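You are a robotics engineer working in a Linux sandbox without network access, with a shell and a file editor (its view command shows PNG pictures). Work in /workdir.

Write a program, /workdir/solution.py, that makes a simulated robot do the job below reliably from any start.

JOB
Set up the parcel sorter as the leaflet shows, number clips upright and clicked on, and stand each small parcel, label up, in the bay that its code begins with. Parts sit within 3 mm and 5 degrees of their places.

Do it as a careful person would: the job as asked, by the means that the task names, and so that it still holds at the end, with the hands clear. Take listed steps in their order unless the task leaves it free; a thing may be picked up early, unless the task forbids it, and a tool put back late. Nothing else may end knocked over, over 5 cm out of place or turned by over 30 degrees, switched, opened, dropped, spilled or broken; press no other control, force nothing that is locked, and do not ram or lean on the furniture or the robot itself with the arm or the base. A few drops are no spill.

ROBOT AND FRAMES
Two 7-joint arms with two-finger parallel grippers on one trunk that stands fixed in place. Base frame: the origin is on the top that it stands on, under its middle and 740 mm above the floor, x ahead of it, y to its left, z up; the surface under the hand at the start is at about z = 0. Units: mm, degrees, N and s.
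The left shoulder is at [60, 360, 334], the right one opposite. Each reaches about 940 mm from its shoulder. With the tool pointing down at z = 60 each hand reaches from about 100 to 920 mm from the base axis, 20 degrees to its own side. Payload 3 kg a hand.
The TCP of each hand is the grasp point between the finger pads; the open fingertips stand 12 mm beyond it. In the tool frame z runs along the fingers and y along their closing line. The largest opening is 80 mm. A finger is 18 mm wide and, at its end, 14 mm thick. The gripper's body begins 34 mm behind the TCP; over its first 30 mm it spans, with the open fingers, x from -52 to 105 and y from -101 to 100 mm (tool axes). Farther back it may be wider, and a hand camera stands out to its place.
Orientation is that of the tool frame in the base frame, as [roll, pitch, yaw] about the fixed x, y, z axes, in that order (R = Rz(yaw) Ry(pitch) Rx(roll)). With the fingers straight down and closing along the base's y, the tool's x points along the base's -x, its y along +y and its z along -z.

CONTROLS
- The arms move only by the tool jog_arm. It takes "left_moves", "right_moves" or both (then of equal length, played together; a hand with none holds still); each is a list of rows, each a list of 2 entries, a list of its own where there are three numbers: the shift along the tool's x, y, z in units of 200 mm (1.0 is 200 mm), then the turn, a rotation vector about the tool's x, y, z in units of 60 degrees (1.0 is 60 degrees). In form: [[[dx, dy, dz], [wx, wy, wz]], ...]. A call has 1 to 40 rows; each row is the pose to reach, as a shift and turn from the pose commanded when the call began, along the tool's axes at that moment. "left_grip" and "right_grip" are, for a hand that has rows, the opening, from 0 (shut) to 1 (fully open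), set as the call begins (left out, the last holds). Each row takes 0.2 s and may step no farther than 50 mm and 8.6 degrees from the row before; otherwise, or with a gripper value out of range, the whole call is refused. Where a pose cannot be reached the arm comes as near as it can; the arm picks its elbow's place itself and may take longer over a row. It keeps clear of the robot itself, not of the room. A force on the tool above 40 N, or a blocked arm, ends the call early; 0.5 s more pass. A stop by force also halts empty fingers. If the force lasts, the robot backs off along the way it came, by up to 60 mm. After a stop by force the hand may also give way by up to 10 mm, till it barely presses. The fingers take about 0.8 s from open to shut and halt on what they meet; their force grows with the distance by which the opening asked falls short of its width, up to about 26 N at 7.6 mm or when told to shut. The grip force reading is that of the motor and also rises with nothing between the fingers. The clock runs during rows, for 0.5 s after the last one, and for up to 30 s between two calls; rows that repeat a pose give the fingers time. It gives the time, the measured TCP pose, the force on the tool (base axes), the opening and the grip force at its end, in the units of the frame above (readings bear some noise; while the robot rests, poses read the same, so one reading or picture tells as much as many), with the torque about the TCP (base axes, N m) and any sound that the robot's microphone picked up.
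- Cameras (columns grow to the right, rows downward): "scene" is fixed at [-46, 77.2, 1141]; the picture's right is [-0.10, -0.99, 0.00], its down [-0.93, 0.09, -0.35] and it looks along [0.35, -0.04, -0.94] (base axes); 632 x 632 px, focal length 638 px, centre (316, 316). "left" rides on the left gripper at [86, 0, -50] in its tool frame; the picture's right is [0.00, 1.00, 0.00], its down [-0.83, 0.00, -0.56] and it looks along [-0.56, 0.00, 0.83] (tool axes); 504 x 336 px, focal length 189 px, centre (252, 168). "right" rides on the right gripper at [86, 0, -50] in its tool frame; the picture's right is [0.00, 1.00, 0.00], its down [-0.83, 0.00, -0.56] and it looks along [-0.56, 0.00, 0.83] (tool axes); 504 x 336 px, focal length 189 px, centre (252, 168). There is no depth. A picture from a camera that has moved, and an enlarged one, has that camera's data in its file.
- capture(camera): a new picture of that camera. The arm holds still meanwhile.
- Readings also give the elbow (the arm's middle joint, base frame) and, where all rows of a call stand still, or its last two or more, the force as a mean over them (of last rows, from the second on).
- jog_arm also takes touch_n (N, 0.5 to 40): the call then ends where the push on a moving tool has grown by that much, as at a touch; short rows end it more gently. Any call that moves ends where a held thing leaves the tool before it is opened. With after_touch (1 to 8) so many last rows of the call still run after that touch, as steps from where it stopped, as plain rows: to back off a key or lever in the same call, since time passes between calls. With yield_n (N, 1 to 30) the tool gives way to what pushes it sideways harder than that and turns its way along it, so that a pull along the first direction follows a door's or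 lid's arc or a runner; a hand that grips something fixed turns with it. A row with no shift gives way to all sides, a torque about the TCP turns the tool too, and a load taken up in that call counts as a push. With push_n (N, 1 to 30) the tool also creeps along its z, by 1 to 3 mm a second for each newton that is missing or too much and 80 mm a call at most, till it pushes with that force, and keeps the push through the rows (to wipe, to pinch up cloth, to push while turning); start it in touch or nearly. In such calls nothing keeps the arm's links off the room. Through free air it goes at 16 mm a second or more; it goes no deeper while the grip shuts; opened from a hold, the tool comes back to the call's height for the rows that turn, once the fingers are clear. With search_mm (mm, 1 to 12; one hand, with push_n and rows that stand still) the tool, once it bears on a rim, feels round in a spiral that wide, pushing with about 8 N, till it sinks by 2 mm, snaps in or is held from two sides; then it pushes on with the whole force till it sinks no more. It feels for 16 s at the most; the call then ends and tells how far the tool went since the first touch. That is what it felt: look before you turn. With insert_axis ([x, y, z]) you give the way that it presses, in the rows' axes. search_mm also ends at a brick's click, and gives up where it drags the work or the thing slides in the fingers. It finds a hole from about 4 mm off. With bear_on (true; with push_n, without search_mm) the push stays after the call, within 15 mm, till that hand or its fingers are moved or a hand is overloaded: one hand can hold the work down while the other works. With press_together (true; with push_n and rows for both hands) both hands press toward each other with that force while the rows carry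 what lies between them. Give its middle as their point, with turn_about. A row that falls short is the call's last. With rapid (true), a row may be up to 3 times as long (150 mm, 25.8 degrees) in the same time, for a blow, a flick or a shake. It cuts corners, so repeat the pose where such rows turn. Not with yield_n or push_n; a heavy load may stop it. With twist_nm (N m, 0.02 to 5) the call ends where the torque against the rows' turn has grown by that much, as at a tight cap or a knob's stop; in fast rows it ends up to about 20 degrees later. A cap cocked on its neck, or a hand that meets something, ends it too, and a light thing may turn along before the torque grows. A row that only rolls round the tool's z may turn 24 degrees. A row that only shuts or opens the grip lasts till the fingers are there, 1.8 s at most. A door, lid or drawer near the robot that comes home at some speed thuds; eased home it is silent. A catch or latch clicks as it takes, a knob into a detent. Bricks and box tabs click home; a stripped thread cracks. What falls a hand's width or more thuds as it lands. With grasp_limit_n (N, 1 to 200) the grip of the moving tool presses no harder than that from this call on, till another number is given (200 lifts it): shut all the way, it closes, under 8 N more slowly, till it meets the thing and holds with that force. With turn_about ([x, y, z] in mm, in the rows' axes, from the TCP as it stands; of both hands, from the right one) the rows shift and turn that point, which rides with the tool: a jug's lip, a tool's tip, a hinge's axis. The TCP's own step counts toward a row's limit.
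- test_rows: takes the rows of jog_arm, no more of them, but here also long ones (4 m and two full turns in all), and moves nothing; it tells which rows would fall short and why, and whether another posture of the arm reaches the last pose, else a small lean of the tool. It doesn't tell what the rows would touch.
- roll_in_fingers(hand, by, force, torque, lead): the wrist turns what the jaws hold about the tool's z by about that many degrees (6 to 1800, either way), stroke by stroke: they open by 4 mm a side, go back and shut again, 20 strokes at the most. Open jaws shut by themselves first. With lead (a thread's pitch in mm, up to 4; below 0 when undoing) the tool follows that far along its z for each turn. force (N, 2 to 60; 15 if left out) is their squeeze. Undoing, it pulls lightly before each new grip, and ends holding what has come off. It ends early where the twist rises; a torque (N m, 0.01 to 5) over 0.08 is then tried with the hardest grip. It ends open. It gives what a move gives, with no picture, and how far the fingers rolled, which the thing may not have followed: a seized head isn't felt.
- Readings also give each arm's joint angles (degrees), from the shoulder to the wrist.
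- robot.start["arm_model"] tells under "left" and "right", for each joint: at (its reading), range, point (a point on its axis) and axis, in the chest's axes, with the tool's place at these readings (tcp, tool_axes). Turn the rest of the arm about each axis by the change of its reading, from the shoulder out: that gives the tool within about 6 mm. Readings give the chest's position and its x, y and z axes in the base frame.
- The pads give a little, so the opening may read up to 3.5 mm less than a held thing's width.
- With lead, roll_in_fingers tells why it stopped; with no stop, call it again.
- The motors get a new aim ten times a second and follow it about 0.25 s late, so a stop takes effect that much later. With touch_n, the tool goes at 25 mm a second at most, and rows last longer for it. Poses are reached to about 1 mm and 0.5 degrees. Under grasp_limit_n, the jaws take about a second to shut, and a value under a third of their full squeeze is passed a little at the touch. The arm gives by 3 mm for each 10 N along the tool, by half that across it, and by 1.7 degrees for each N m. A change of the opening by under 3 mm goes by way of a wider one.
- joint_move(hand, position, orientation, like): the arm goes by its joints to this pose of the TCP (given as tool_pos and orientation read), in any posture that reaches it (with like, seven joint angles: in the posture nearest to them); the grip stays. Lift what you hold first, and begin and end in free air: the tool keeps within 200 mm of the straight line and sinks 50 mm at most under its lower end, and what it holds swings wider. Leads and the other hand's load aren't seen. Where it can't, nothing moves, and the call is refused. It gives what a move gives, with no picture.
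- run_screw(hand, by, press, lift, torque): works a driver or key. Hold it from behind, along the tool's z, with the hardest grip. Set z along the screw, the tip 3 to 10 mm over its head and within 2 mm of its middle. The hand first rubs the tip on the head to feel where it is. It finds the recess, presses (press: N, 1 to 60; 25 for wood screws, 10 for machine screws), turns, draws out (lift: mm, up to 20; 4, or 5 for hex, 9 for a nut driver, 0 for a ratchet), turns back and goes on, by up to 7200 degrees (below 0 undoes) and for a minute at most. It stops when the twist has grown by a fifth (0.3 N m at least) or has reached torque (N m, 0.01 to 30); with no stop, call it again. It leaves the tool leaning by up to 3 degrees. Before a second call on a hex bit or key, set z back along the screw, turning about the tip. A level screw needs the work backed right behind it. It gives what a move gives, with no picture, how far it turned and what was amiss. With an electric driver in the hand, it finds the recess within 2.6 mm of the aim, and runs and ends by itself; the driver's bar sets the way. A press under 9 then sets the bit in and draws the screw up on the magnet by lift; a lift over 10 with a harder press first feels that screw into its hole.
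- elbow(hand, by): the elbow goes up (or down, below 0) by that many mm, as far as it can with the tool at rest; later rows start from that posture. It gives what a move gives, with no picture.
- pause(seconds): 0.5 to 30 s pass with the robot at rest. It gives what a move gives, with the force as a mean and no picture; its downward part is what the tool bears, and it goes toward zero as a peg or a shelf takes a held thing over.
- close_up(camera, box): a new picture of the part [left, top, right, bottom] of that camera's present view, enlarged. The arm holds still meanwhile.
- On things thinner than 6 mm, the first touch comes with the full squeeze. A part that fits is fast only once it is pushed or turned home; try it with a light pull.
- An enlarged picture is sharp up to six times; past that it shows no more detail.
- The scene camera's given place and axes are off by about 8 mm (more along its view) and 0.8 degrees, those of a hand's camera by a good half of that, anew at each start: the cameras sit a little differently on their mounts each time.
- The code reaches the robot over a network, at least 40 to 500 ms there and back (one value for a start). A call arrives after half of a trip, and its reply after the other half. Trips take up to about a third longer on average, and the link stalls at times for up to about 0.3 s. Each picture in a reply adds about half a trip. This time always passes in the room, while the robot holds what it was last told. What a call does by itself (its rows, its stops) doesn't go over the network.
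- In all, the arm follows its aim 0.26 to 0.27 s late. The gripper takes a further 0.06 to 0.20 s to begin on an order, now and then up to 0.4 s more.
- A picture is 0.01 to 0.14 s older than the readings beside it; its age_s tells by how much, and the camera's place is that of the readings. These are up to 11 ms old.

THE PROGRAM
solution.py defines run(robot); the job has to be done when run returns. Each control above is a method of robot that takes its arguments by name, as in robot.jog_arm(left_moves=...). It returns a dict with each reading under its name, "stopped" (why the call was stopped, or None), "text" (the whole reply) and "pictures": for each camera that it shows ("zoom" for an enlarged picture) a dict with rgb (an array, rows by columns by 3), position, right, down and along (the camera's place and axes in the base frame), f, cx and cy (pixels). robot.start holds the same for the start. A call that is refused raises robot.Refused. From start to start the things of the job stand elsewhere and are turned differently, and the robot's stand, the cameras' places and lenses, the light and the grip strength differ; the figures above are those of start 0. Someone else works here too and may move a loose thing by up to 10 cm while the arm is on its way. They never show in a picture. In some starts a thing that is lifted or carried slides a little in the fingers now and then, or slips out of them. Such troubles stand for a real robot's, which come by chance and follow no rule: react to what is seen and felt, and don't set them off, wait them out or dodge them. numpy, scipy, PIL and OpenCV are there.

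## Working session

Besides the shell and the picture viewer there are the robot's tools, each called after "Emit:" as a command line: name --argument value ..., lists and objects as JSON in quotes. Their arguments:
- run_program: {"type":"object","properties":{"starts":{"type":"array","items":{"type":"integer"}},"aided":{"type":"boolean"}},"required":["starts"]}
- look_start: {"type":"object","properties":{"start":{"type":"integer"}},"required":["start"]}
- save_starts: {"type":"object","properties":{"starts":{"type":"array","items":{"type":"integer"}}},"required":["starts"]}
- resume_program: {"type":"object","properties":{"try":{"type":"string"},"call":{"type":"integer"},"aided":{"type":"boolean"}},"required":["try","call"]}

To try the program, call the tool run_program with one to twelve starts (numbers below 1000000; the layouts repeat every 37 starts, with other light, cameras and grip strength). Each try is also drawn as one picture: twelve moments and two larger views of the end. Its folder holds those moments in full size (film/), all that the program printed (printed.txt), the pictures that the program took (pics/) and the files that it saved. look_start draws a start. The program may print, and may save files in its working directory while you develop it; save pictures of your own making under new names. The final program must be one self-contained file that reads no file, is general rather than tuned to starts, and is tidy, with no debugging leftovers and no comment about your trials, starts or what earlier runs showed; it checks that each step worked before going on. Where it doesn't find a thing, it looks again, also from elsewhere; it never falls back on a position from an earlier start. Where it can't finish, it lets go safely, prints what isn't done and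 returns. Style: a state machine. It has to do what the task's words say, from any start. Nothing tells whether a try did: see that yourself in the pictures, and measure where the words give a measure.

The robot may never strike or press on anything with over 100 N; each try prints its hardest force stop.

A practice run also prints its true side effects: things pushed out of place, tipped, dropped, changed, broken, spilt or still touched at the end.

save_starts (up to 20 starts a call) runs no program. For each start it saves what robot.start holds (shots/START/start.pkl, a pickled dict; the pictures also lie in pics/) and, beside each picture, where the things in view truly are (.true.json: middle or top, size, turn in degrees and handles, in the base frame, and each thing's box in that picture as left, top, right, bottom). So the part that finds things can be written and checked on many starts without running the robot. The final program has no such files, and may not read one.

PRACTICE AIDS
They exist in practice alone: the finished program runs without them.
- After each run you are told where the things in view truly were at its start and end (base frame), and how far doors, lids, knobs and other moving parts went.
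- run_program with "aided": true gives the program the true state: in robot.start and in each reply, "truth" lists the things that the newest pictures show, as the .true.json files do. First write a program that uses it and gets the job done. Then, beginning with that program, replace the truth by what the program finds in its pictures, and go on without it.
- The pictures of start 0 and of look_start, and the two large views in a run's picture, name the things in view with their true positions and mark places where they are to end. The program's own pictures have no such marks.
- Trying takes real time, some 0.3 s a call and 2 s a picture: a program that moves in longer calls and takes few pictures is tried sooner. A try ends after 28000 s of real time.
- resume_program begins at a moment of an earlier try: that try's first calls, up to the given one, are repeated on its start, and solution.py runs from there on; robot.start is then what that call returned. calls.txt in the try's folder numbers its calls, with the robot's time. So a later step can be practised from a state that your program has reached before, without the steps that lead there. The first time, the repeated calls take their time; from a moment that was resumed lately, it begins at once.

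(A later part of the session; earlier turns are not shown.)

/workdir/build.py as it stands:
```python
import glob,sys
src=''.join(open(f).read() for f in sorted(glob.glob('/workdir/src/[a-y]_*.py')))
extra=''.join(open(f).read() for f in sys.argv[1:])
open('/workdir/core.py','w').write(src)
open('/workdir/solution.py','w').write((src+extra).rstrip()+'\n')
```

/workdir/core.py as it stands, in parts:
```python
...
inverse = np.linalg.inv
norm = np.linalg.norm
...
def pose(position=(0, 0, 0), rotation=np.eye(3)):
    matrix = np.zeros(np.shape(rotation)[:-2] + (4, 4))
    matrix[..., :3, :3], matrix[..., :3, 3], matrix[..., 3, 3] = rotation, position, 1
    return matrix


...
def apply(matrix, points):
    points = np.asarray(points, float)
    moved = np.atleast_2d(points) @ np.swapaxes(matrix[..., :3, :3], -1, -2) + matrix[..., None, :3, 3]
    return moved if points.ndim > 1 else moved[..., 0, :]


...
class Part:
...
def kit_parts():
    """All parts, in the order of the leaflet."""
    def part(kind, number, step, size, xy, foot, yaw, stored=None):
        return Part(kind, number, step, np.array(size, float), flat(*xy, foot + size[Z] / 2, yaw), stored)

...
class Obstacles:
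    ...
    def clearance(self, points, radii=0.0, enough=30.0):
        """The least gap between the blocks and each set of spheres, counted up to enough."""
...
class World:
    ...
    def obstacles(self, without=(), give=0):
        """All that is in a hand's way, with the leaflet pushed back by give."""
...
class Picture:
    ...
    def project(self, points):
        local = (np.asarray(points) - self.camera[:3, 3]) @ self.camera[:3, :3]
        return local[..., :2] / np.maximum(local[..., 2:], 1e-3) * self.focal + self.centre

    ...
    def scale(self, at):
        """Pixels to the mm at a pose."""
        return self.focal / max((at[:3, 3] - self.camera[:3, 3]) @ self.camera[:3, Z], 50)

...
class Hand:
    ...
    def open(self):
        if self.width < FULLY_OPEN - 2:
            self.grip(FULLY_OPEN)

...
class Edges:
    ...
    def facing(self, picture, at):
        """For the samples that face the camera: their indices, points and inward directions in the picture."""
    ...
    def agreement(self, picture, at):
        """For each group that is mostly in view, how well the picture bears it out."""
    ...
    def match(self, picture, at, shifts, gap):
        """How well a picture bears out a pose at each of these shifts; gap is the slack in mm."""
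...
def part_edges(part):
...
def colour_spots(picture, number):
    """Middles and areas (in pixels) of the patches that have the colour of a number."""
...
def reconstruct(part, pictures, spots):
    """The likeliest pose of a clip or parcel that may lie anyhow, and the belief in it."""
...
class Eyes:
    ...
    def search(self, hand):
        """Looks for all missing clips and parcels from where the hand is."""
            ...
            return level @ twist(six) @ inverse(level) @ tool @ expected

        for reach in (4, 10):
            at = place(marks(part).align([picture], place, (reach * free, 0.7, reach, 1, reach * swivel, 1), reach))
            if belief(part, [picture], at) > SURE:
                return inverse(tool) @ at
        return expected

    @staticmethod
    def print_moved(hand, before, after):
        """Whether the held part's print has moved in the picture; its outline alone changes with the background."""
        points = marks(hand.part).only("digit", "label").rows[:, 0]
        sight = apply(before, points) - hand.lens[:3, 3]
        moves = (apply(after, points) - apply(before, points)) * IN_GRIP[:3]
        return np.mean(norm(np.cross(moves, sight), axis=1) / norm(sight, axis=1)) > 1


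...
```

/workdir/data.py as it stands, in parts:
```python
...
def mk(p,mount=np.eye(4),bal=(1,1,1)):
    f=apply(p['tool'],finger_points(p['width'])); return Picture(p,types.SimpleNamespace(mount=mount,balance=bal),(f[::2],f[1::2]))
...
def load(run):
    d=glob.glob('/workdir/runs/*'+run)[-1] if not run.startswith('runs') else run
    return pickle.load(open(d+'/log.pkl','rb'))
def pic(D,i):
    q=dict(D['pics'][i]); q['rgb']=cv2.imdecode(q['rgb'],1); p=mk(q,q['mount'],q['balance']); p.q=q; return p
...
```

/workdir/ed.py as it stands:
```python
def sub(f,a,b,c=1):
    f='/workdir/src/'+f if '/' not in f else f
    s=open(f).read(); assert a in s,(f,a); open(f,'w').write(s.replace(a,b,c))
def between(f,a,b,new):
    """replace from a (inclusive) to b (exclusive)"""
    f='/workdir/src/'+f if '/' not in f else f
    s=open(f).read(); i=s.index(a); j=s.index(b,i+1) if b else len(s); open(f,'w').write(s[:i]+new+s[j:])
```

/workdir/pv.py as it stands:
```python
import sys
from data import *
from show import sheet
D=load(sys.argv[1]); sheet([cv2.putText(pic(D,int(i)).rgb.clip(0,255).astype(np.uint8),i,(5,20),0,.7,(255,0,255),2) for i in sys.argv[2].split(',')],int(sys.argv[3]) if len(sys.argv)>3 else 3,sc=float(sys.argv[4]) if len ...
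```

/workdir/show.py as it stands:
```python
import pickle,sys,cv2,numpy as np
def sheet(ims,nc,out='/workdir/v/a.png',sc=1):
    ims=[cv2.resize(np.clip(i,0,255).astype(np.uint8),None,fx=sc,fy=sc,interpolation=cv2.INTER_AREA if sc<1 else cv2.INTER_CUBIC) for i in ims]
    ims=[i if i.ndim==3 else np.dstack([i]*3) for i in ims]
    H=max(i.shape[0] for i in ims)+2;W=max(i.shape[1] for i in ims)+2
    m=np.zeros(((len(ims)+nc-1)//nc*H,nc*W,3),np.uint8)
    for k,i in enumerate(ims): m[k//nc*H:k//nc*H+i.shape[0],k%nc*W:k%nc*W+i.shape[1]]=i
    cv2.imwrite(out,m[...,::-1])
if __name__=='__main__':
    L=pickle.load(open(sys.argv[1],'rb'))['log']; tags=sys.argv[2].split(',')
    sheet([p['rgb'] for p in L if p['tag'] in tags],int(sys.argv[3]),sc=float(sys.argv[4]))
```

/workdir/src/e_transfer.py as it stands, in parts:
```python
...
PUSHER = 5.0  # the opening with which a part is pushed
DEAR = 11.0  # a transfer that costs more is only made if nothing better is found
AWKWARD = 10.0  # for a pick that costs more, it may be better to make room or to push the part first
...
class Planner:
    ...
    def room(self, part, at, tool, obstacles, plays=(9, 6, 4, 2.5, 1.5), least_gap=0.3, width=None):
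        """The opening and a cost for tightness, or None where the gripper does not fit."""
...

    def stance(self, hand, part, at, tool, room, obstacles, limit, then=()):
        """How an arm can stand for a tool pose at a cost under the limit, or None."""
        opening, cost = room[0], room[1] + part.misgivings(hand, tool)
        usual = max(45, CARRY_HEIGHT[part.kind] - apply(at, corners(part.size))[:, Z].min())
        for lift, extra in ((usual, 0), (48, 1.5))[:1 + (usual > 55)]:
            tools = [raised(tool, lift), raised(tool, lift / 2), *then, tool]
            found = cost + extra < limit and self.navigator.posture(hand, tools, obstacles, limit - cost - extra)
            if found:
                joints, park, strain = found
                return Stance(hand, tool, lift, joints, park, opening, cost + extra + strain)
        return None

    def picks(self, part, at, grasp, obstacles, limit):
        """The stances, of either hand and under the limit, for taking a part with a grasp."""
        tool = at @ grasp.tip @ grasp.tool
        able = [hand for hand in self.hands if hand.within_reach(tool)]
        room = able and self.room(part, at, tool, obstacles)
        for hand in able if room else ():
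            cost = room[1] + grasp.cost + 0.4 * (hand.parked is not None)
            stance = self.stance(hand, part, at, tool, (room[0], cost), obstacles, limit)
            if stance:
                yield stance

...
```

Emit:
run_program --starts '[177,167]' --aided true

```text
start 177: the program ran to its end; ended at 1877 s after 982 calls; force stops 0; side effects: none; picture: runs/042_start177/film.png
truly, at the start (base frame, mm): short divider middle [296.0, 402.0, 22.0], turned 0.0 degrees; short divider middle [296.0, 364.0, 22.0], turned 0.0 degrees; short divider middle [296.0, 326.0, 22.0], turned 0.0 degrees; short divider middle [296.0, 288.0, 22.0], turned 0.0 degrees; long divider middle [466.0, 55.0, 22.0], turned -90.0 degrees; small parcel middle [415.0, -451.0, 31.0], turned -137.0 degrees; small parcel middle [426.0, -307.0, 36.0], turned 76.0 degrees; small parcel middle [168.0, -119.0, 28.0], turned -85.0 degrees; small parcel middle [521.0, -285.0, 34.0], turned -57.0 degrees; small parcel middle [389.0, -189.0, 29.0], turned -79.0 degrees; small parcel middle [240.0, -257.0, 38.0], turned 111.0 degrees; number clip middle [114.0, 204.0, 10.0], turned 150.0 degrees; number clip middle [405.0, 261.0, 10.0], turned -27.0 degrees; number clip middle [408.0, 390.0, 10.0], turned -15.0 degrees; number clip middle [453.0, 317.0, 10.0], turned 1.0 degrees; number clip middle [547.0, 326.0, 10.0], turned -100.0 degrees
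truly, at the end (base frame, mm): short divider middle [310.0, -103.0, 24.0], turned 0.0 degrees; short divider middle [310.0, 2.0, 24.0], turned 0.0 degrees; short divider middle [310.0, 107.0, 24.0], turned 0.0 degrees; short divider middle [310.0, 212.0, 24.0], turned 0.0 degrees; long divider middle [310.0, 54.0, 24.0], turned -90.0 degrees; small parcel middle [290.0, -426.0, 27.0], turned -16.0 degrees; small parcel middle [322.0, -80.0, 67.0], turned 87.0 degrees; small parcel middle [57.0, -94.0, 28.0], turned -76.0 degrees; small parcel middle [448.0, -19.0, 36.0], turned -94.0 degrees; small parcel middle [355.0, 57.0, 56.0], turned 0.0 degrees; small parcel middle [214.0, -174.0, 38.0], turned 104.0 degrees; number clip middle [364.0, 196.0, 20.0], turned 57.0 degrees; number clip middle [412.0, 305.0, 10.0], turned -54.0 degrees; number clip middle [512.0, 151.0, 9.0], turned -91.0 degrees; number clip middle [382.0, 258.0, 9.0], turned 159.0 degrees; number clip middle [512.0, 247.0, 9.0], turned -167.0 degrees
arcel', 'centre': [323.0, -78.0, 67.0], 'size': [83.0, 49.0, 72.0], 'yaw': 87.0, 'tilt': 90, 'foot_top_z': [42.0, 91.0]}, {'name': 'small parcel', 'centre': [57.0, -94.0, 28.0], 'size': [91.0, 48.0, 55.0], 'yaw': -76.0, 'tilt': 180, 'foot_top_z': [0.0, 55.0]}]
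GOT None
Setback: parcel 3 is not to be seen.
Setback: parcel 4 DROPPED.
EXAMINE parcel 4 [{'name': 'small parcel', 'centre': [323.0, -78.0, 67.0], 'size': [83.0, 49.0, 72.0], 'yaw': 87.0, 'tilt': 90, 'foot_top_z': [42.0, 91.0]}, {'name': 'small parcel', 'centre': [57.0, -94.0, 28.0], 'size': [91.0, 48.0, 55.0], 'yaw': -76.0, 'tilt': 180, 'foot_top_z': [0.0, 55.0]}, {'name': 'small parcel', 'centre': [448.0, -19.0, 36.0], 'size': [85.0, 54.0, 68.0], 'yaw': -94.0, 'tilt': 90, 'foot_top_z': [0.0, 72.0]}]
GOT None
Setback: parcel 4 is not to be seen.
Setback: parcel 5 DROPPED.
EXAMINE parcel 5 [{'name': 'small parcel', 'centre': [322.0, -80.0, 67.0], 'size': [83.0, 49.0, 72.0], 'yaw': 87.0, 'tilt': 90, 'foot_top_z': [42.0, 91.0]}, {'name': 'small parcel', 'centre': [57.0, -94.0, 28.0], 'size': [91.0, 48.0, 55.0], 'yaw': -76.0, 'tilt': 180, 'foot_top_z': [0.0, 55.0]}, {'name': 'small parcel', 'centre': [448.0, -19.0, 36.0], 'size': [85.0, 54.0, 68.0], 'yaw': -94.0, 'tilt': 90, 'foot_top_z': [0.0, 72.0]}, {'name': 'small parcel', 'centre': [355.0, 57.0, 56.0], 'size': [81.0, 51.0, 58.0], 'yaw': 0.0, 'tilt': 88, 'foot_top_z': [8.0, 103.0]}]
GOT None
Setback: parcel 5 is not to be seen.
Setback: parcel 6 DROPPED.
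EXAMINE parcel 6 [{'name': 'small parcel', 'centre': [322.0, -80.0, 67.0], 'size': [83.0, 49.0, 72.0], 'yaw': 87.0, 'tilt': 90, 'foot_top_z': [42.0, 91.0]}, {'name': 'small parcel', 'centre': [57.0, -94.0, 28.0], 'size': [91.0, 48.0, 55.0], 'yaw': -76.0, 'tilt': 180, 'foot_top_z': [0.0, 55.0]}, {'name': 'small parcel', 'centre': [448.0, -19.0, 36.0], 'size': [85.0, 54.0, 68.0], 'yaw': -94.0, 'tilt': 90, 'foot_top_z': [0.0, 72.0]}, {'name': 'small parcel', 'centre': [355.0, 57.0, 56.0], 'size': [81.0, 51.0, 58.0], 'yaw': 0.0, 'tilt': 88, 'foot_top_z': [8.0, 103.0]}, {'name': 'small parcel', 'centre': [214.0, -174.0, 38.0], 'size': [88.0, 50.0, 76.0], 'yaw': 104.0, 'tilt': 0, 'foot_top_z': [0.0, 76.0]}]
GOT None
Setback: parcel 6 is not to be seen.
Not done: clip 1.
Not done: clip 2.
Not done: clip 3.
Not done: clip 4.
Not done: clip 5.
Not done: clip 6.
Not done: parcel 1.
Not done: parcel 2.
Not done: parcel 3.
Not done: parcel 4.
Not done: parcel 5.
Not done: parcel 6.
calls 982 pics 233 t 1876.1

start 167: the program ran to its end; ended at 1439 s after 766 calls; force stops 0; side effects: sorter parcel5 was dropped, not set down; sorter parcel0 was dropped, not set down; sorter parcel4 was dropped, not set down; sorter parcel1 was dropped, not set down; sorter parcel2 was dropped, not set down; picture: runs/042_start167/film.png
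truly, at the start (base frame, mm): short divider middle [296.0, 402.0, 22.0], turned 0.0 degrees; short divider middle [296.0, 364.0, 22.0], turned 0.0 degrees; short divider middle [296.0, 326.0, 22.0], turned 0.0 degrees; short divider middle [296.0, 288.0, 22.0], turned 0.0 degrees; long divider middle [466.0, 55.0, 22.0], turned -90.0 degrees; small parcel middle [520.0, -395.0, 36.0], turned 17.0 degrees; small parcel middle [107.0, -155.0, 28.0], turned 175.0 degrees; small parcel middle [526.0, -257.0, 29.0], turned 79.0 degrees; small parcel middle [190.0, -278.0, 38.0], turned 168.0 degrees; number clip middle [430.0, 324.0, 10.0], turned -85.0 degrees; number clip middle [424.0, -29.0, 10.0], turned 84.0 degrees; number clip middle [462.0, 265.0, 10.0], turned -126.0 degrees; number clip middle [488.0, 333.0, 10.0], turned -40.0 degrees; number clip middle [506.0, 409.0, 10.0], turned 44.0 degrees; steel roller middle [371.0, 520.0, 24.0], turned 0.0 degrees; brake roller middle [313.0, 520.0, 24.0], turned 0.0 degrees
truly, at the end (base frame, mm): short divider middle [311.0, -102.0, 32.0], turned -180.0 degrees; short divider middle [310.0, 3.0, 24.0], turned 0.0 degrees; short divider middle [303.0, 108.0, 42.0], turned 2.0 degrees; short divider middle [311.0, 213.0, 24.0], turned 0.0 degrees; long divider middle [306.0, 55.0, 42.0], turned -88.0 degrees; small parcel middle [341.0, -149.0, 35.0], turned -163.0 degrees; small parcel middle [477.0, -171.0, 42.0], turned 112.0 degrees; small parcel middle [164.0, -46.0, 24.0], turned 160.0 degrees; small parcel middle [251.0, 173.0, 73.0], turned -153.0 degrees; small parcel middle [603.0, -309.0, 29.0], turned 4.0 degrees; small parcel middle [266.0, -315.0, 25.0], turned -75.0 degrees; number clip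 middle [468.0, 122.0, 9.0], turned 73.0 degrees; number clip middle [489.0, -75.0, 10.0], turned -10.0 degrees; number clip middle [366.0, 256.0, 9.0], turned -34.0 degrees; number clip middle [289.0, 177.0, 16.0], turned 49.0 degrees; number clip middle [257.0, 33.0, 15.0], turned 105.0 degrees
], 'size': [28.0, 17.0, 20.0], 'yaw': -34.0, 'tilt': 90, 'foot_top_z': [0.0, 17.0]}, {'name': 'number clip', 'centre': [289.0, 177.0, 16.0], 'size': [28.0, 17.0, 20.0], 'yaw': 49.0, 'tilt': 180, 'foot_top_z': [6.0, 26.0]}]
GOT None
Setback: clip 5 is not to be seen.
Setback: clip 6 DROPPED.
EXAMINE clip 6 [{'name': 'number clip', 'centre': [366.0, 256.0, 9.0], 'size': [28.0, 17.0, 20.0], 'yaw': -34.0, 'tilt': 90, 'foot_top_z': [0.0, 17.0]}, {'name': 'number clip', 'centre': [289.0, 177.0, 16.0], 'size': [28.0, 17.0, 20.0], 'yaw': 49.0, 'tilt': 180, 'foot_top_z': [6.0, 26.0]}]
GOT None
Setback: clip 6 is not to be seen.
Setback: clip 1 does not go into its place.
Setback: clip 1 does not go into its place.
Setback: parcel 1 DROPPED.
EXAMINE parcel 1 [{'name': 'small parcel', 'centre': [341.0, -149.0, 35.0], 'size': [89.0, 53.0, 62.0], 'yaw': -163.0, 'tilt': 10, 'foot_top_z': [0.0, 70.0]}]
GOT [ 340.6 -148.7   35.5   -3.1   14.2 -161.9]
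Setback: parcel 2 DROPPED.
EXAMINE parcel 2 [{'name': 'small parcel', 'centre': [478.0, -171.0, 42.0], 'size': [83.0, 49.0, 72.0], 'yaw': -154.0, 'tilt': 90, 'foot_top_z': [0.0, 83.0]}]
GOT [ 477.7 -171.3   39.2  -19.6   88.2   19.8]
Setback: parcel 3 DROPPED.
EXAMINE parcel 3 [{'name': 'small parcel', 'centre': [164.0, -46.0, 24.0], 'size': [91.0, 48.0, 55.0], 'yaw': 160.0, 'tilt': 90, 'foot_top_z': [0.0, 48.0]}]
GOT [164.1 -45.4  24.1  20.9 116.6 115.5]
Setback: parcel 4 DROPPED.
EXAMINE parcel 4 [{'name': 'small parcel', 'centre': [251.0, 173.0, 73.0], 'size': [85.0, 54.0, 68.0], 'yaw': -153.0, 'tilt': 73, 'foot_top_z': [27.0, 119.0]}]
GOT [ 251.9  173.2   74.1    6.1  -93.1 -116.1]
Setback: parcel 5 DROPPED.
EXAMINE parcel 5 [{'name': 'small parcel', 'centre': [603.0, -309.0, 29.0], 'size': [81.0, 51.0, 58.0], 'yaw': 4.0, 'tilt': 180, 'foot_top_z': [0.0, 58.0]}]
GOT None
Setback: parcel 5 is not to be seen.
Setback: parcel 6 DROPPED.
EXAMINE parcel 6 [{'name': 'small parcel', 'centre': [603.0, -309.0, 29.0], 'size': [81.0, 51.0, 58.0], 'yaw': 4.0, 'tilt': 180, 'foot_top_z': [0.0, 58.0]}, {'name': 'small parcel', 'centre': [266.0, -315.0, 25.0], 'size': [88.0, 50.0, 76.0], 'yaw': -75.0, 'tilt': 90, 'foot_top_z': [0.0, 50.0]}]
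GOT None
Setback: parcel 6 is not to be seen.
Not done: clip 1.
Not done: clip 2.
Not done: clip 3.
Not done: clip 4.
Not done: clip 5.
Not done: clip 6.
Not done: parcel 1.
Not done: parcel 2.
Not done: parcel 3.
Not done: parcel 4.
Not done: parcel 5.
Not done: parcel 6.
calls 766 pics 185 t 1438.5
```

```bash
cd /workdir; python - <<'E'
from data import *
D=load('042_start167'); last=None
for i,q in enumerate(D['pics']):
    s=[(t['centre'],t['tilt']) for t in q['truth'] if 'divider' in t['name'] and (t['centre'][2]>25) ]
    if s and s!=last and q['part']=='None': print(i,q['call'],s); last=s
E
grep -n -E "^(PRINT Setback|plan)" runs/042_start167/trace.txt | cut -c1-110 | sed -n 5,16p
```

```text
118 575 [([314.0, -97.0, 43.0], 15), ([306.0, 112.0, 59.0], 1), ([307.0, 59.0, 57.0], 4)]
121 593 [([313.0, -97.0, 47.0], 11), ([306.0, 113.0, 58.0], 2), ([308.0, 60.0, 57.0], 4)]
156 693 [([311.0, -102.0, 32.0], 4), ([303.0, 108.0, 42.0], 15), ([306.0, 55.0, 42.0], 12)]
323:plan long divider -> T(long divider left grasp P[ 0.  0. 18.][180.   0.   0.] cost 4.9 pick 3.2 open 32 pu
370:plan clip 1 -> T(clip 1 right grasp P[0.  0.  8.5][180.   0.  90.] cost 6.2 pick 5.5 open 46 put 0.1 open 
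396:PRINT Setback: clip 1 DROPPED.
432:plan clip 2 -> T(clip 2 left grasp P[0. 0. 6.][180.   0.  90.] cost 2.0 pick 0.7 open 46 put 1.0 open 36 g
452:PRINT Setback: clip 2 DROPPED.
484:plan clip 3 -> T(clip 3 left grasp P[0.  0.  8.5][180.   0.  90.] cost 2.6 pick 1.8 open 46 put 0.0 open 3
502:PRINT Setback: clip 3 DROPPED.
534:plan clip 4 -> T(clip 4 right grasp P[ 0.  0. 12.][180.   0. -90.] cost 4.3 pick 3.9 open 46 put 0.0 open 
556:PRINT Setback: clip 4 DROPPED.
591:PRINT Setback: clip 4 is not to be seen.
592:plan clip 5 -> T(clip 5 left grasp P[0.  0.  8.5][180.   0. 180.] cost 3.4 pick 0.7 open 35 put 2.4 open 2
613:PRINT Setback: clip 5 DROPPED.
```

```bash
cd /workdir; awk '/^plan clip 1/{c++} c>=2' runs/042_start167/trace.txt | grep -v "pic[0-9]" | sed -n '1,24p' | cut -c1-200; grep -E "^GOT|PRINT GOT" runs/042_start167/trace.txt | head -3
```

```text
PRINT GOT [332.1 126.8  16.6   1.2  -0.7 -98.8]
PRINT GOT [ 467.8  123.     9.7 -139.4 -104.3    5.5]
PRINT GOT [488.8 -74.1  10.4  15.7 178.4   1.8]
```

```bash
cd /workdir; grep -n -E "^(PRINT Setback|plan|clear_away|take|put|push)" runs/042_start167/trace.txt | cut -c1-210 | sed -n '/clip 6 DROPPED/,/parcel 1 DROPPED/p'; grep -E "^  #5(6[4-9]|7[0-4]) " runs/042_start167/trace.txt | cut -c1-150
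```

```text
666:put SETBACK clip 6 DROPPED
667:PRINT Setback: clip 6 DROPPED.
694:PRINT Setback: clip 6 is not to be seen.
695:clear_away clip 1 -> T(clip 1 right grasp P[-0.   0.1  6.3][179.8   1.2  99.1] cost 18.5 pick 4.9 open 48 put 4.6 open 38 goal P[160.  80.  10.][  0.   0. -45.]) cpu1.4
708:take T(clip 1 right grasp P[-0.   0.1  6.3][179.8   1.2  99.1] cost 18.5 pick 4.9 open 48 put 4.6 open 38 goal P[160.  80.  10.][  0.   0. -45.]) -> None cpu0.2
734:put SETBACK clip 1 does not go into its place
735:PRINT Setback: clip 1 does not go into its place.
762:put SETBACK clip 1 does not go into its place
763:PRINT Setback: clip 1 does not go into its place.
776:clear_away clip 2 -> None cpu4.1
777:plan parcel 1 -> T(parcel 1 left grasp P[ 0.  0. 27.][180.   0. 180.] cost 2.9 pick 0.8 open 71 put 1.5 open 61 goal P[346.6 160.1  36.8][  0.  -0. -90.]) cpu0.2
795:take T(parcel 1 left grasp P[ 0.  0. 27.][180.   0. 180.] cost 2.9 pick 0.8 open 71 put 1.5 open 61 goal P[346.6 160.1  36.8][  0.  -0. -90.]) -> None cpu0.4
798:put SETBACK parcel 1 DROPPED
  #564 t928 jog_a r [330.4 127.   64.6] w 32.5 F [-0.1 -0.5 -1. ] M [ 5 -1  0]    
  #565 t930 jog_a r [330.3 126.9  57.9] w 32.5 F [0.1 0.4 0.1] M [ 3 -1  3] {'touch_n': 3} stopped in row 3 (right hand): the force on the tool change
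  #566 t931 jog_a r [330.2 126.9  57.9] w 32.5 F [1.7 0.1 4.4] M [-7 10  5]    
  #567 t932 jog_a r [329.1 126.9  65.3] w 32.5 F [ 0.3  0.5 -1.4] M [ 5 -5 -4]    
  #568 t933 jog_a r [329.5 126.   57.5] w 32.5 F [-1.1 -0.1  0.8] M [ 0 -2 -4] {'touch_n': 4} stopped in row 2 (right hand): the force on the tool cha
  #569 t934 jog_a r [329.5 126.   57.5] w 32.5 F [-1.3 -0.6  0.1] M [ 3 -5  1]    
  #570 t936 jog_a r [329.5 126.   57.4] w 42.5 F [-0.4  0.  -0.3] M [0 1 3] {'right_grip': 0.53125}   
  #571 t936 jog_a r [329.8 126.5  61.3] w 42.5 F [-0.9 -0.5  0.3] M [-4  0  2]    
  #572 t938 jog_a r [330.3 124.8 137.7] w 42.5 F [0.5 0.2 1.1] M [ 1  0 -1]    
  #573 t940 jog_a r [330.4 124.9 137.8] w 79.2 F [ 0.3  1.  -0.3] M [ 3 -3 -2] {'right_grip': 1.0}   
  #574 t944 joint r [498.9 120.9 330. ] w 79.2 F [ 0.7 -0.8 -0.1] M [ 3 -1 -1]    [45 29 -3 76 15 91 40]
```

```bash
cd /workdir; sed -n 696,716p runs/042_start167/trace.txt | cut -c1-170; python pv.py 042_start167 $(sed -n 696,716p runs/042_start167/trace.txt | grep -o "pic[0-9]*" | sed 's/pic//' | paste -sd,) 3 1
```

```text
  #523 t872 joint r [332.7 126.5 100.9] w 79.7 F [-0.6  0.4 -0.2] M [ 2 -1  1]    [  60   23    1  126    0   31 -119]
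  #524 pic110 close_up
confirm right clip 1 -> True cpu0.0
    truth number clip [332.0, 127.0, 16.0] -99.0 0 err [ 0.9 -0.6  0.6] off place [ 61.1 -56.3 -36. ]
  #525 t874 jog_a r [333.2 125.7 100.2] w 48.4 F [ 0.4 -0.6  0.3] M [1 1 7] {'right_grip': 0.605}   
  #526 t877 jog_a r [333.  126.1  25.3] w 48.4 F [ 1.2  0.1 -0.5] M [-1  1 -1] {'touch_n': 5}   
  #527 t878 jog_a r [333.8 125.3  22.8] w 48.4 F [ 0.2  0.  -0.5] M [-3 -5 -2] {'touch_n': 5}   
  #528 t884 jog_a r [334. 122.  22.] w 32.6 F [-0.3 -8.1  2.4] M [ 7 11  4] {'right_grip': 0.0}   
  #529 pic111 close_up
held_pose right P[-1.1 -0.   5.4][-178.8   -0.4   99.1] -> P[-1.1 -0.   5.4][-178.8   -0.4   99.1] cpu0.1
    truth number clip [335.0, 125.0, 17.0] -90.0 1 err [-2.1 -3.  -0.4] TRUE slide [ 2.1 -3.  -0.4] seen [ 0. -0. -0. -0. -0.  0.]
  #530 t886 jog_a r [332.6 126.8  99.9] w 32.6 F [ 0.5 -0.5 -0.9] M [ 4 -4 -5]    
take T(clip 1 right grasp P[-0.   0.1  6.3][179.8   1.2  99.1] cost 18.5 pick 4.9 open 48 put 4.6 open 38 goal P[160.  80.  10.][  0.   0. -45.]) -> None cpu0.2
WINDING 4 [  58.   23.    3.  126.   -2.   31. -118.] [  -7.   59.   79.  139.  -75.   61. -109.] cpu0.5
  #531 t889 joint r [225.   49.  122.1] w 32.4 F [ 0.3 -0.1 -0.3] M [ 5  2 -2]    [  30   13   38  138  -13   47 -138]
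  #532 t891 joint r [132.7 182.5 140. ] w 32.4 F [ 0.4  0.7 -1.3] M [ 4 -2 -2]    [  16   53   71  115  -45   67 -105]
  #533 t893 joint r [160.4  80.   99.9] w 32.4 F [-0.5  1.5 -0.5] M [ 5  4 -1]    [  -6   57   78  139  -74   59 -110]
  #534 pic112 close_up
held_pose right P[-1.1 -0.   5.4][-178.8   -0.4   99.1] -> P[ 1.2 -2.9  5.9][179.7  -1.7  95.1] cpu0.0
    truth number clip [159.0, 82.0, 94.0] -36.0 2 err [-0.3  0.6 -0.1] TRUE slide [ 2.1 -2.3  0.5] seen [ 2.5 -2.9  0.6  1.4 -1.4 -4.1]
  #535 t894 jog_a r [159.6  78.7  99.6] w 32.4 F [ 0.2  0.6 -0.4] M [ 3  2 -1]    Traceback (most recent call last):
  File "/workdir/pv.py", line 4, in <module>
    D=load(sys.argv[1]); sheet([cv2.putText(pic(D,int(i)).rgb.clip(0,255).astype(np.uint8),i,(5,20),0,.7,(255,0,255),2) for i in sys.argv[2].split(',')],int(sys.argv[3]) if len(sys.argv)>3 else 3,sc=float(sys.argv[4]) if len(sys.argv)>4 else 1)
                                                  ~~~^^^
ValueError: invalid literal for int() with base 10: ''
```

View /workdir/v/a.png

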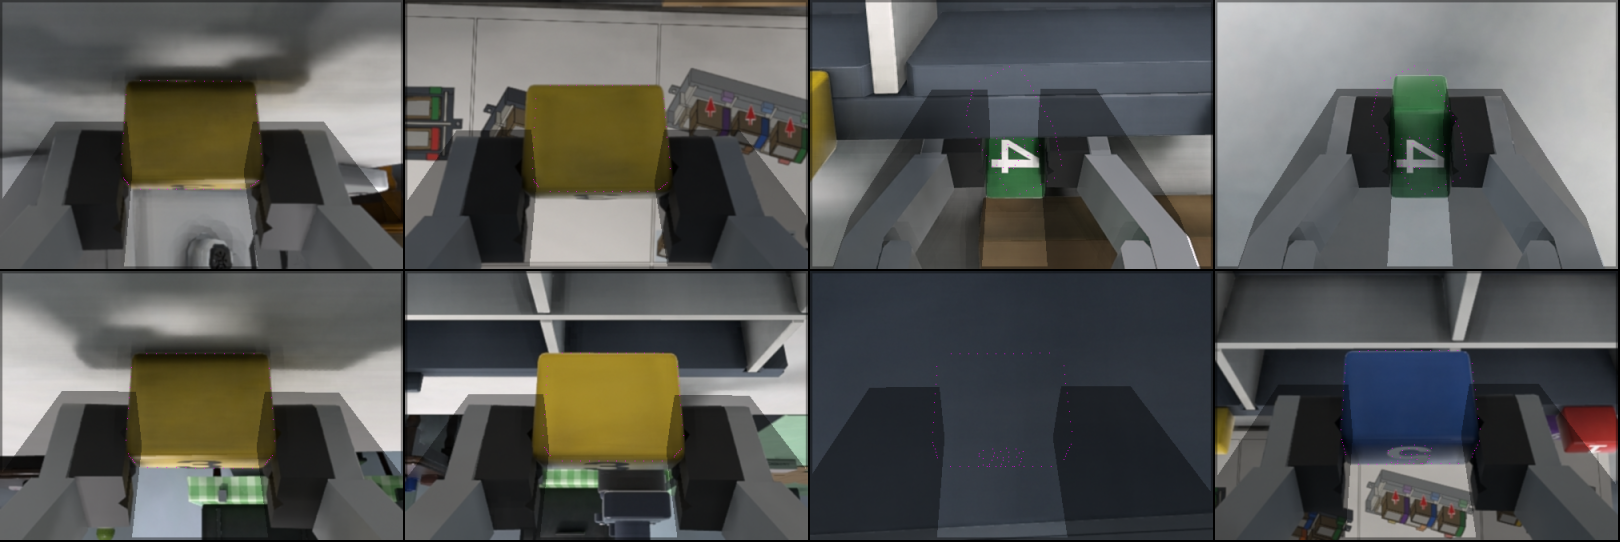

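```bash
cd /workdir; cat > e.py <<'E'
from ed import *
sub('e_transfer.py','''        for hand in able if room else ():
            cost = room[1] + grasp.cost''','''        for hand in able if room and not self.straddles(part, at, tool, room[0], obstacles) else ():
            cost = room[1] + grasp.cost''')
sub('e_transfer.py','''    def stance(self''','''    @staticmethod
    def straddles(part, at, tool, opening, obstacles):
        """Whether the fingers would shut on something else together with the part."""
        swept = apply(tool, FINGERTIP_SWEEP * (1, opening, 1))
        beside = (np.abs(apply(inverse(at), swept)) > part.size / 2 + 1).any(1)
        return beside.any() and obstacles.clearance(swept[beside], enough=1) < -0.5

    def stance(self''')
sub('e_transfer.py','''DEAR = 11.0''','''FINGERTIP_SWEEP = np.array([(x, y, 12) for x in (-9, 0, 9) for y in np.linspace(-0.5, 0.5, 25)])  # y in openings
DEAR = 11.0''')
E
python e.py; python build.py; cat > fall.py <<'E'
from data import *
import re,sys,time
def groups(pat):
    G=[]
    for d in sorted(glob.glob(pat)):
        D=load(d); cur=None
        for l in open(d+'/trace.txt'):
            if l.startswith('PRINT EXAMINE'):
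                m=re.match(r'PRINT EXAMINE (\w+ \d) (.*)',l); T=eval(m[2]); cur=(m[1],T,[]) if len(T)==1 else None
            elif cur and 'close_up' in l: cur[2].append(D['pics'][int(re.search(r'pic(\d+)',l)[1])])
            elif cur and l.startswith('PRINT GOT'): G.append((d[5:8]+d[-3:],cur[0],cur[1][0],cur[2])); cur=None
    return G
def P(q):
    q=dict(q); q['rgb']=cv2.imdecode(q['rgb'],1); p=mk(q,q['mount'],q['balance']); p.q=q; return p
parts={str(p):p for p in kit_parts()}
def solve(g):
    d,n,t,Q=g; part=parts[n]; near=np.array(t['centre']); pics=[];spots=[]
    for p in map(P,Q):
        close=[s for s in colour_spots(p,part.number) if norm(s[0]-p.project(near))<60*p.scale(pose(near))]
        if close: pics.append(p); spots.append(max(close,key=lambda s:s[1])[0])
    t0=time.time(); at,sc=reconstruct(part,pics,spots) if len(pics)>1 else (None,0)
    s='%s %s %s tilt %d views %d/%d '%(d,n,t['centre'],t['tilt'],len(pics),len(Q))
    if at is not None:
        A=[part_edges(part).agreement(p,at) for p in pics]
        s+='err %s tilt %.0f sc %.2f '%((at[:3,3]-near).round(1),np.degrees(np.arccos(at[2,2])),sc)+' '.join('%s:%s'%(k[0],','.join('%d'%(a[k]*10) if k in a else '-' for a in A)) for k in('shape','band','digit','label') if any(k in a for a in A))
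    return s+' %ds'%(time.time()-t0),at
if __name__=='__main__':
    import multiprocessing as mp
    G=groups(sys.argv[1]); pickle.dump(G,open('falls.pkl','wb'))
    sel=[int(a) for a in sys.argv[2:]] or range(len(G))
    with mp.Pool(2) as pool: R=pool.map(solve,[G[i] for i in sel])
    for i,(s,_) in zip(sel,R): print(i,s)
    pickle.dump(dict(zip(sel,[r[1] for r in R])),open('fallfit.pkl','wb'))
E
OMP_NUM_THREADS=1 OPENBLAS_NUM_THREADS=1 python fall.py 'runs/042*'
```

```text
0 042167 clip 1 [332.0, 127.0, 16.0] tilt 0 views 5/5 err [ 0.1 -0.2  0.6] tilt 1 sc 0.67 s:9,4,4,4,8 d:8,7,7,6,7 15s
1 042167 clip 2 [468.0, 122.0, 9.0] tilt 90 views 5/5 err [-0.2  1.   0.7] tilt 173 sc 0.88 s:9,8,8,8,8 13s
2 042167 clip 3 [489.0, -75.0, 10.0] tilt 180 views 5/5 err [-0.2  0.9  0.4] tilt 178 sc 0.81 s:9,8,8,7,7 13s
3 042167 clip 4 [366.0, 256.0, 9.0] tilt 90 views 5/5 err [ 0.4  0.3 -1. ] tilt 88 sc 0.59 s:9,9,8,7,7 d:-,-,-,-,5 13s
4 042167 parcel 1 [341.0, -149.0, 35.0] tilt 10 views 5/5 err [-0.4  0.3  0.5] tilt 10 sc 0.81 s:7,6,5,6,5 b:9,9,7,4,7 d:9,9,9,9,9 l:9,9,9,9,9 19s
5 042167 parcel 2 [478.0, -171.0, 42.0] tilt 90 views 3/5 err [-0.3 -0.3 -2.8] tilt 90 sc 0.63 s:7,4,4 b:8,7,6 d:-,-,7 l:-,-,7 11s
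6 042167 parcel 3 [164.0, -46.0, 24.0] tilt 90 views 5/5 err [0.1 0.6 0.1] tilt 91 sc 0.76 s:8,8,8,8,8 b:9,5,9,5,8 d:-,-,8,-,9 l:-,-,9,-,8 18s
7 042167 parcel 4 [251.0, 173.0, 73.0] tilt 73 views 5/5 err [0.9 0.2 1.1] tilt 74 sc 0.75 s:5,6,7,7,6 b:6,8,8,4,7 d:7,-,9,-,5 l:6,-,9,-,6 18s
8 042167 parcel 5 [603.0, -309.0, 29.0] tilt 180 views 4/5  14s
9 042177 clip 1 [364.0, 196.0, 20.0] tilt 90 views 5/5 err [-0.6 -0.5  0.8] tilt 90 sc 0.68 s:9,8,6,6,4 d:-,6,5,-,- 13s
10 042177 clip 2 [400.0, 352.0, 10.0] tilt 0 views 5/5 err [0.4 0.1 0.4] tilt 175 sc 0.82 s:9,8,7,8,6 13s
11 042177 clip 3 [512.0, 151.0, 9.0] tilt 90 views 5/5  13s
12 042177 parcel 1 [290.0, -426.0, 27.0] tilt 90 views 5/5 err [-0.4 -0.1 -0.4] tilt 90 sc 0.64 s:7,8,7,7,7 b:4,7,3,5,4 d:-,7,-,-,- l:-,9,-,8,- 20s
13 042177 parcel 2 [323.0, -78.0, 67.0] tilt 90 views 5/5 err [ 0.1 -0.7 -0.1] tilt 91 sc 0.73 s:6,5,5,4,5 b:7,8,7,0,5 d:-,9,2,-,- l:-,9,8,-,- 19s
```

```bash
cd /workdir; cat > fv.py <<'E'
from fall import *
from show import sheet
G=pickle.load(open('falls.pkl','rb')); F=pickle.load(open('fallfit.pkl','rb')); ims=[]
for i in map(int,sys.argv[1:]):
    d,n,t,Q=G[i]; part=parts[n]
    for q in (Q+Q)[:5]:
        p=P(q); c=p.project(np.array(t['centre'])); r=max(part.size)*.85*p.scale(pose(t['centre'])); k=120/r
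        im=cv2.warpAffine(p.rgb.clip(0,255).astype(np.uint8),np.array([[k,0,120-k*c[0]],[0,k,120-k*c[1]]]),(240,240),flags=cv2.INTER_CUBIC)
        if F.get(i) is not None:
            E=part_edges(part)
            for u in (p.project(apply(F[i],E.facing(p,F[i])[1]))-c)*k+120: cv2.circle(im,tuple(u.round().astype(int).tolist()),1,(255,0,255),-1)
        ims.append(im)
sheet(ims,5,sc=1)
E
python fv.py 1 8 10 11
```

```text
(no output)
```

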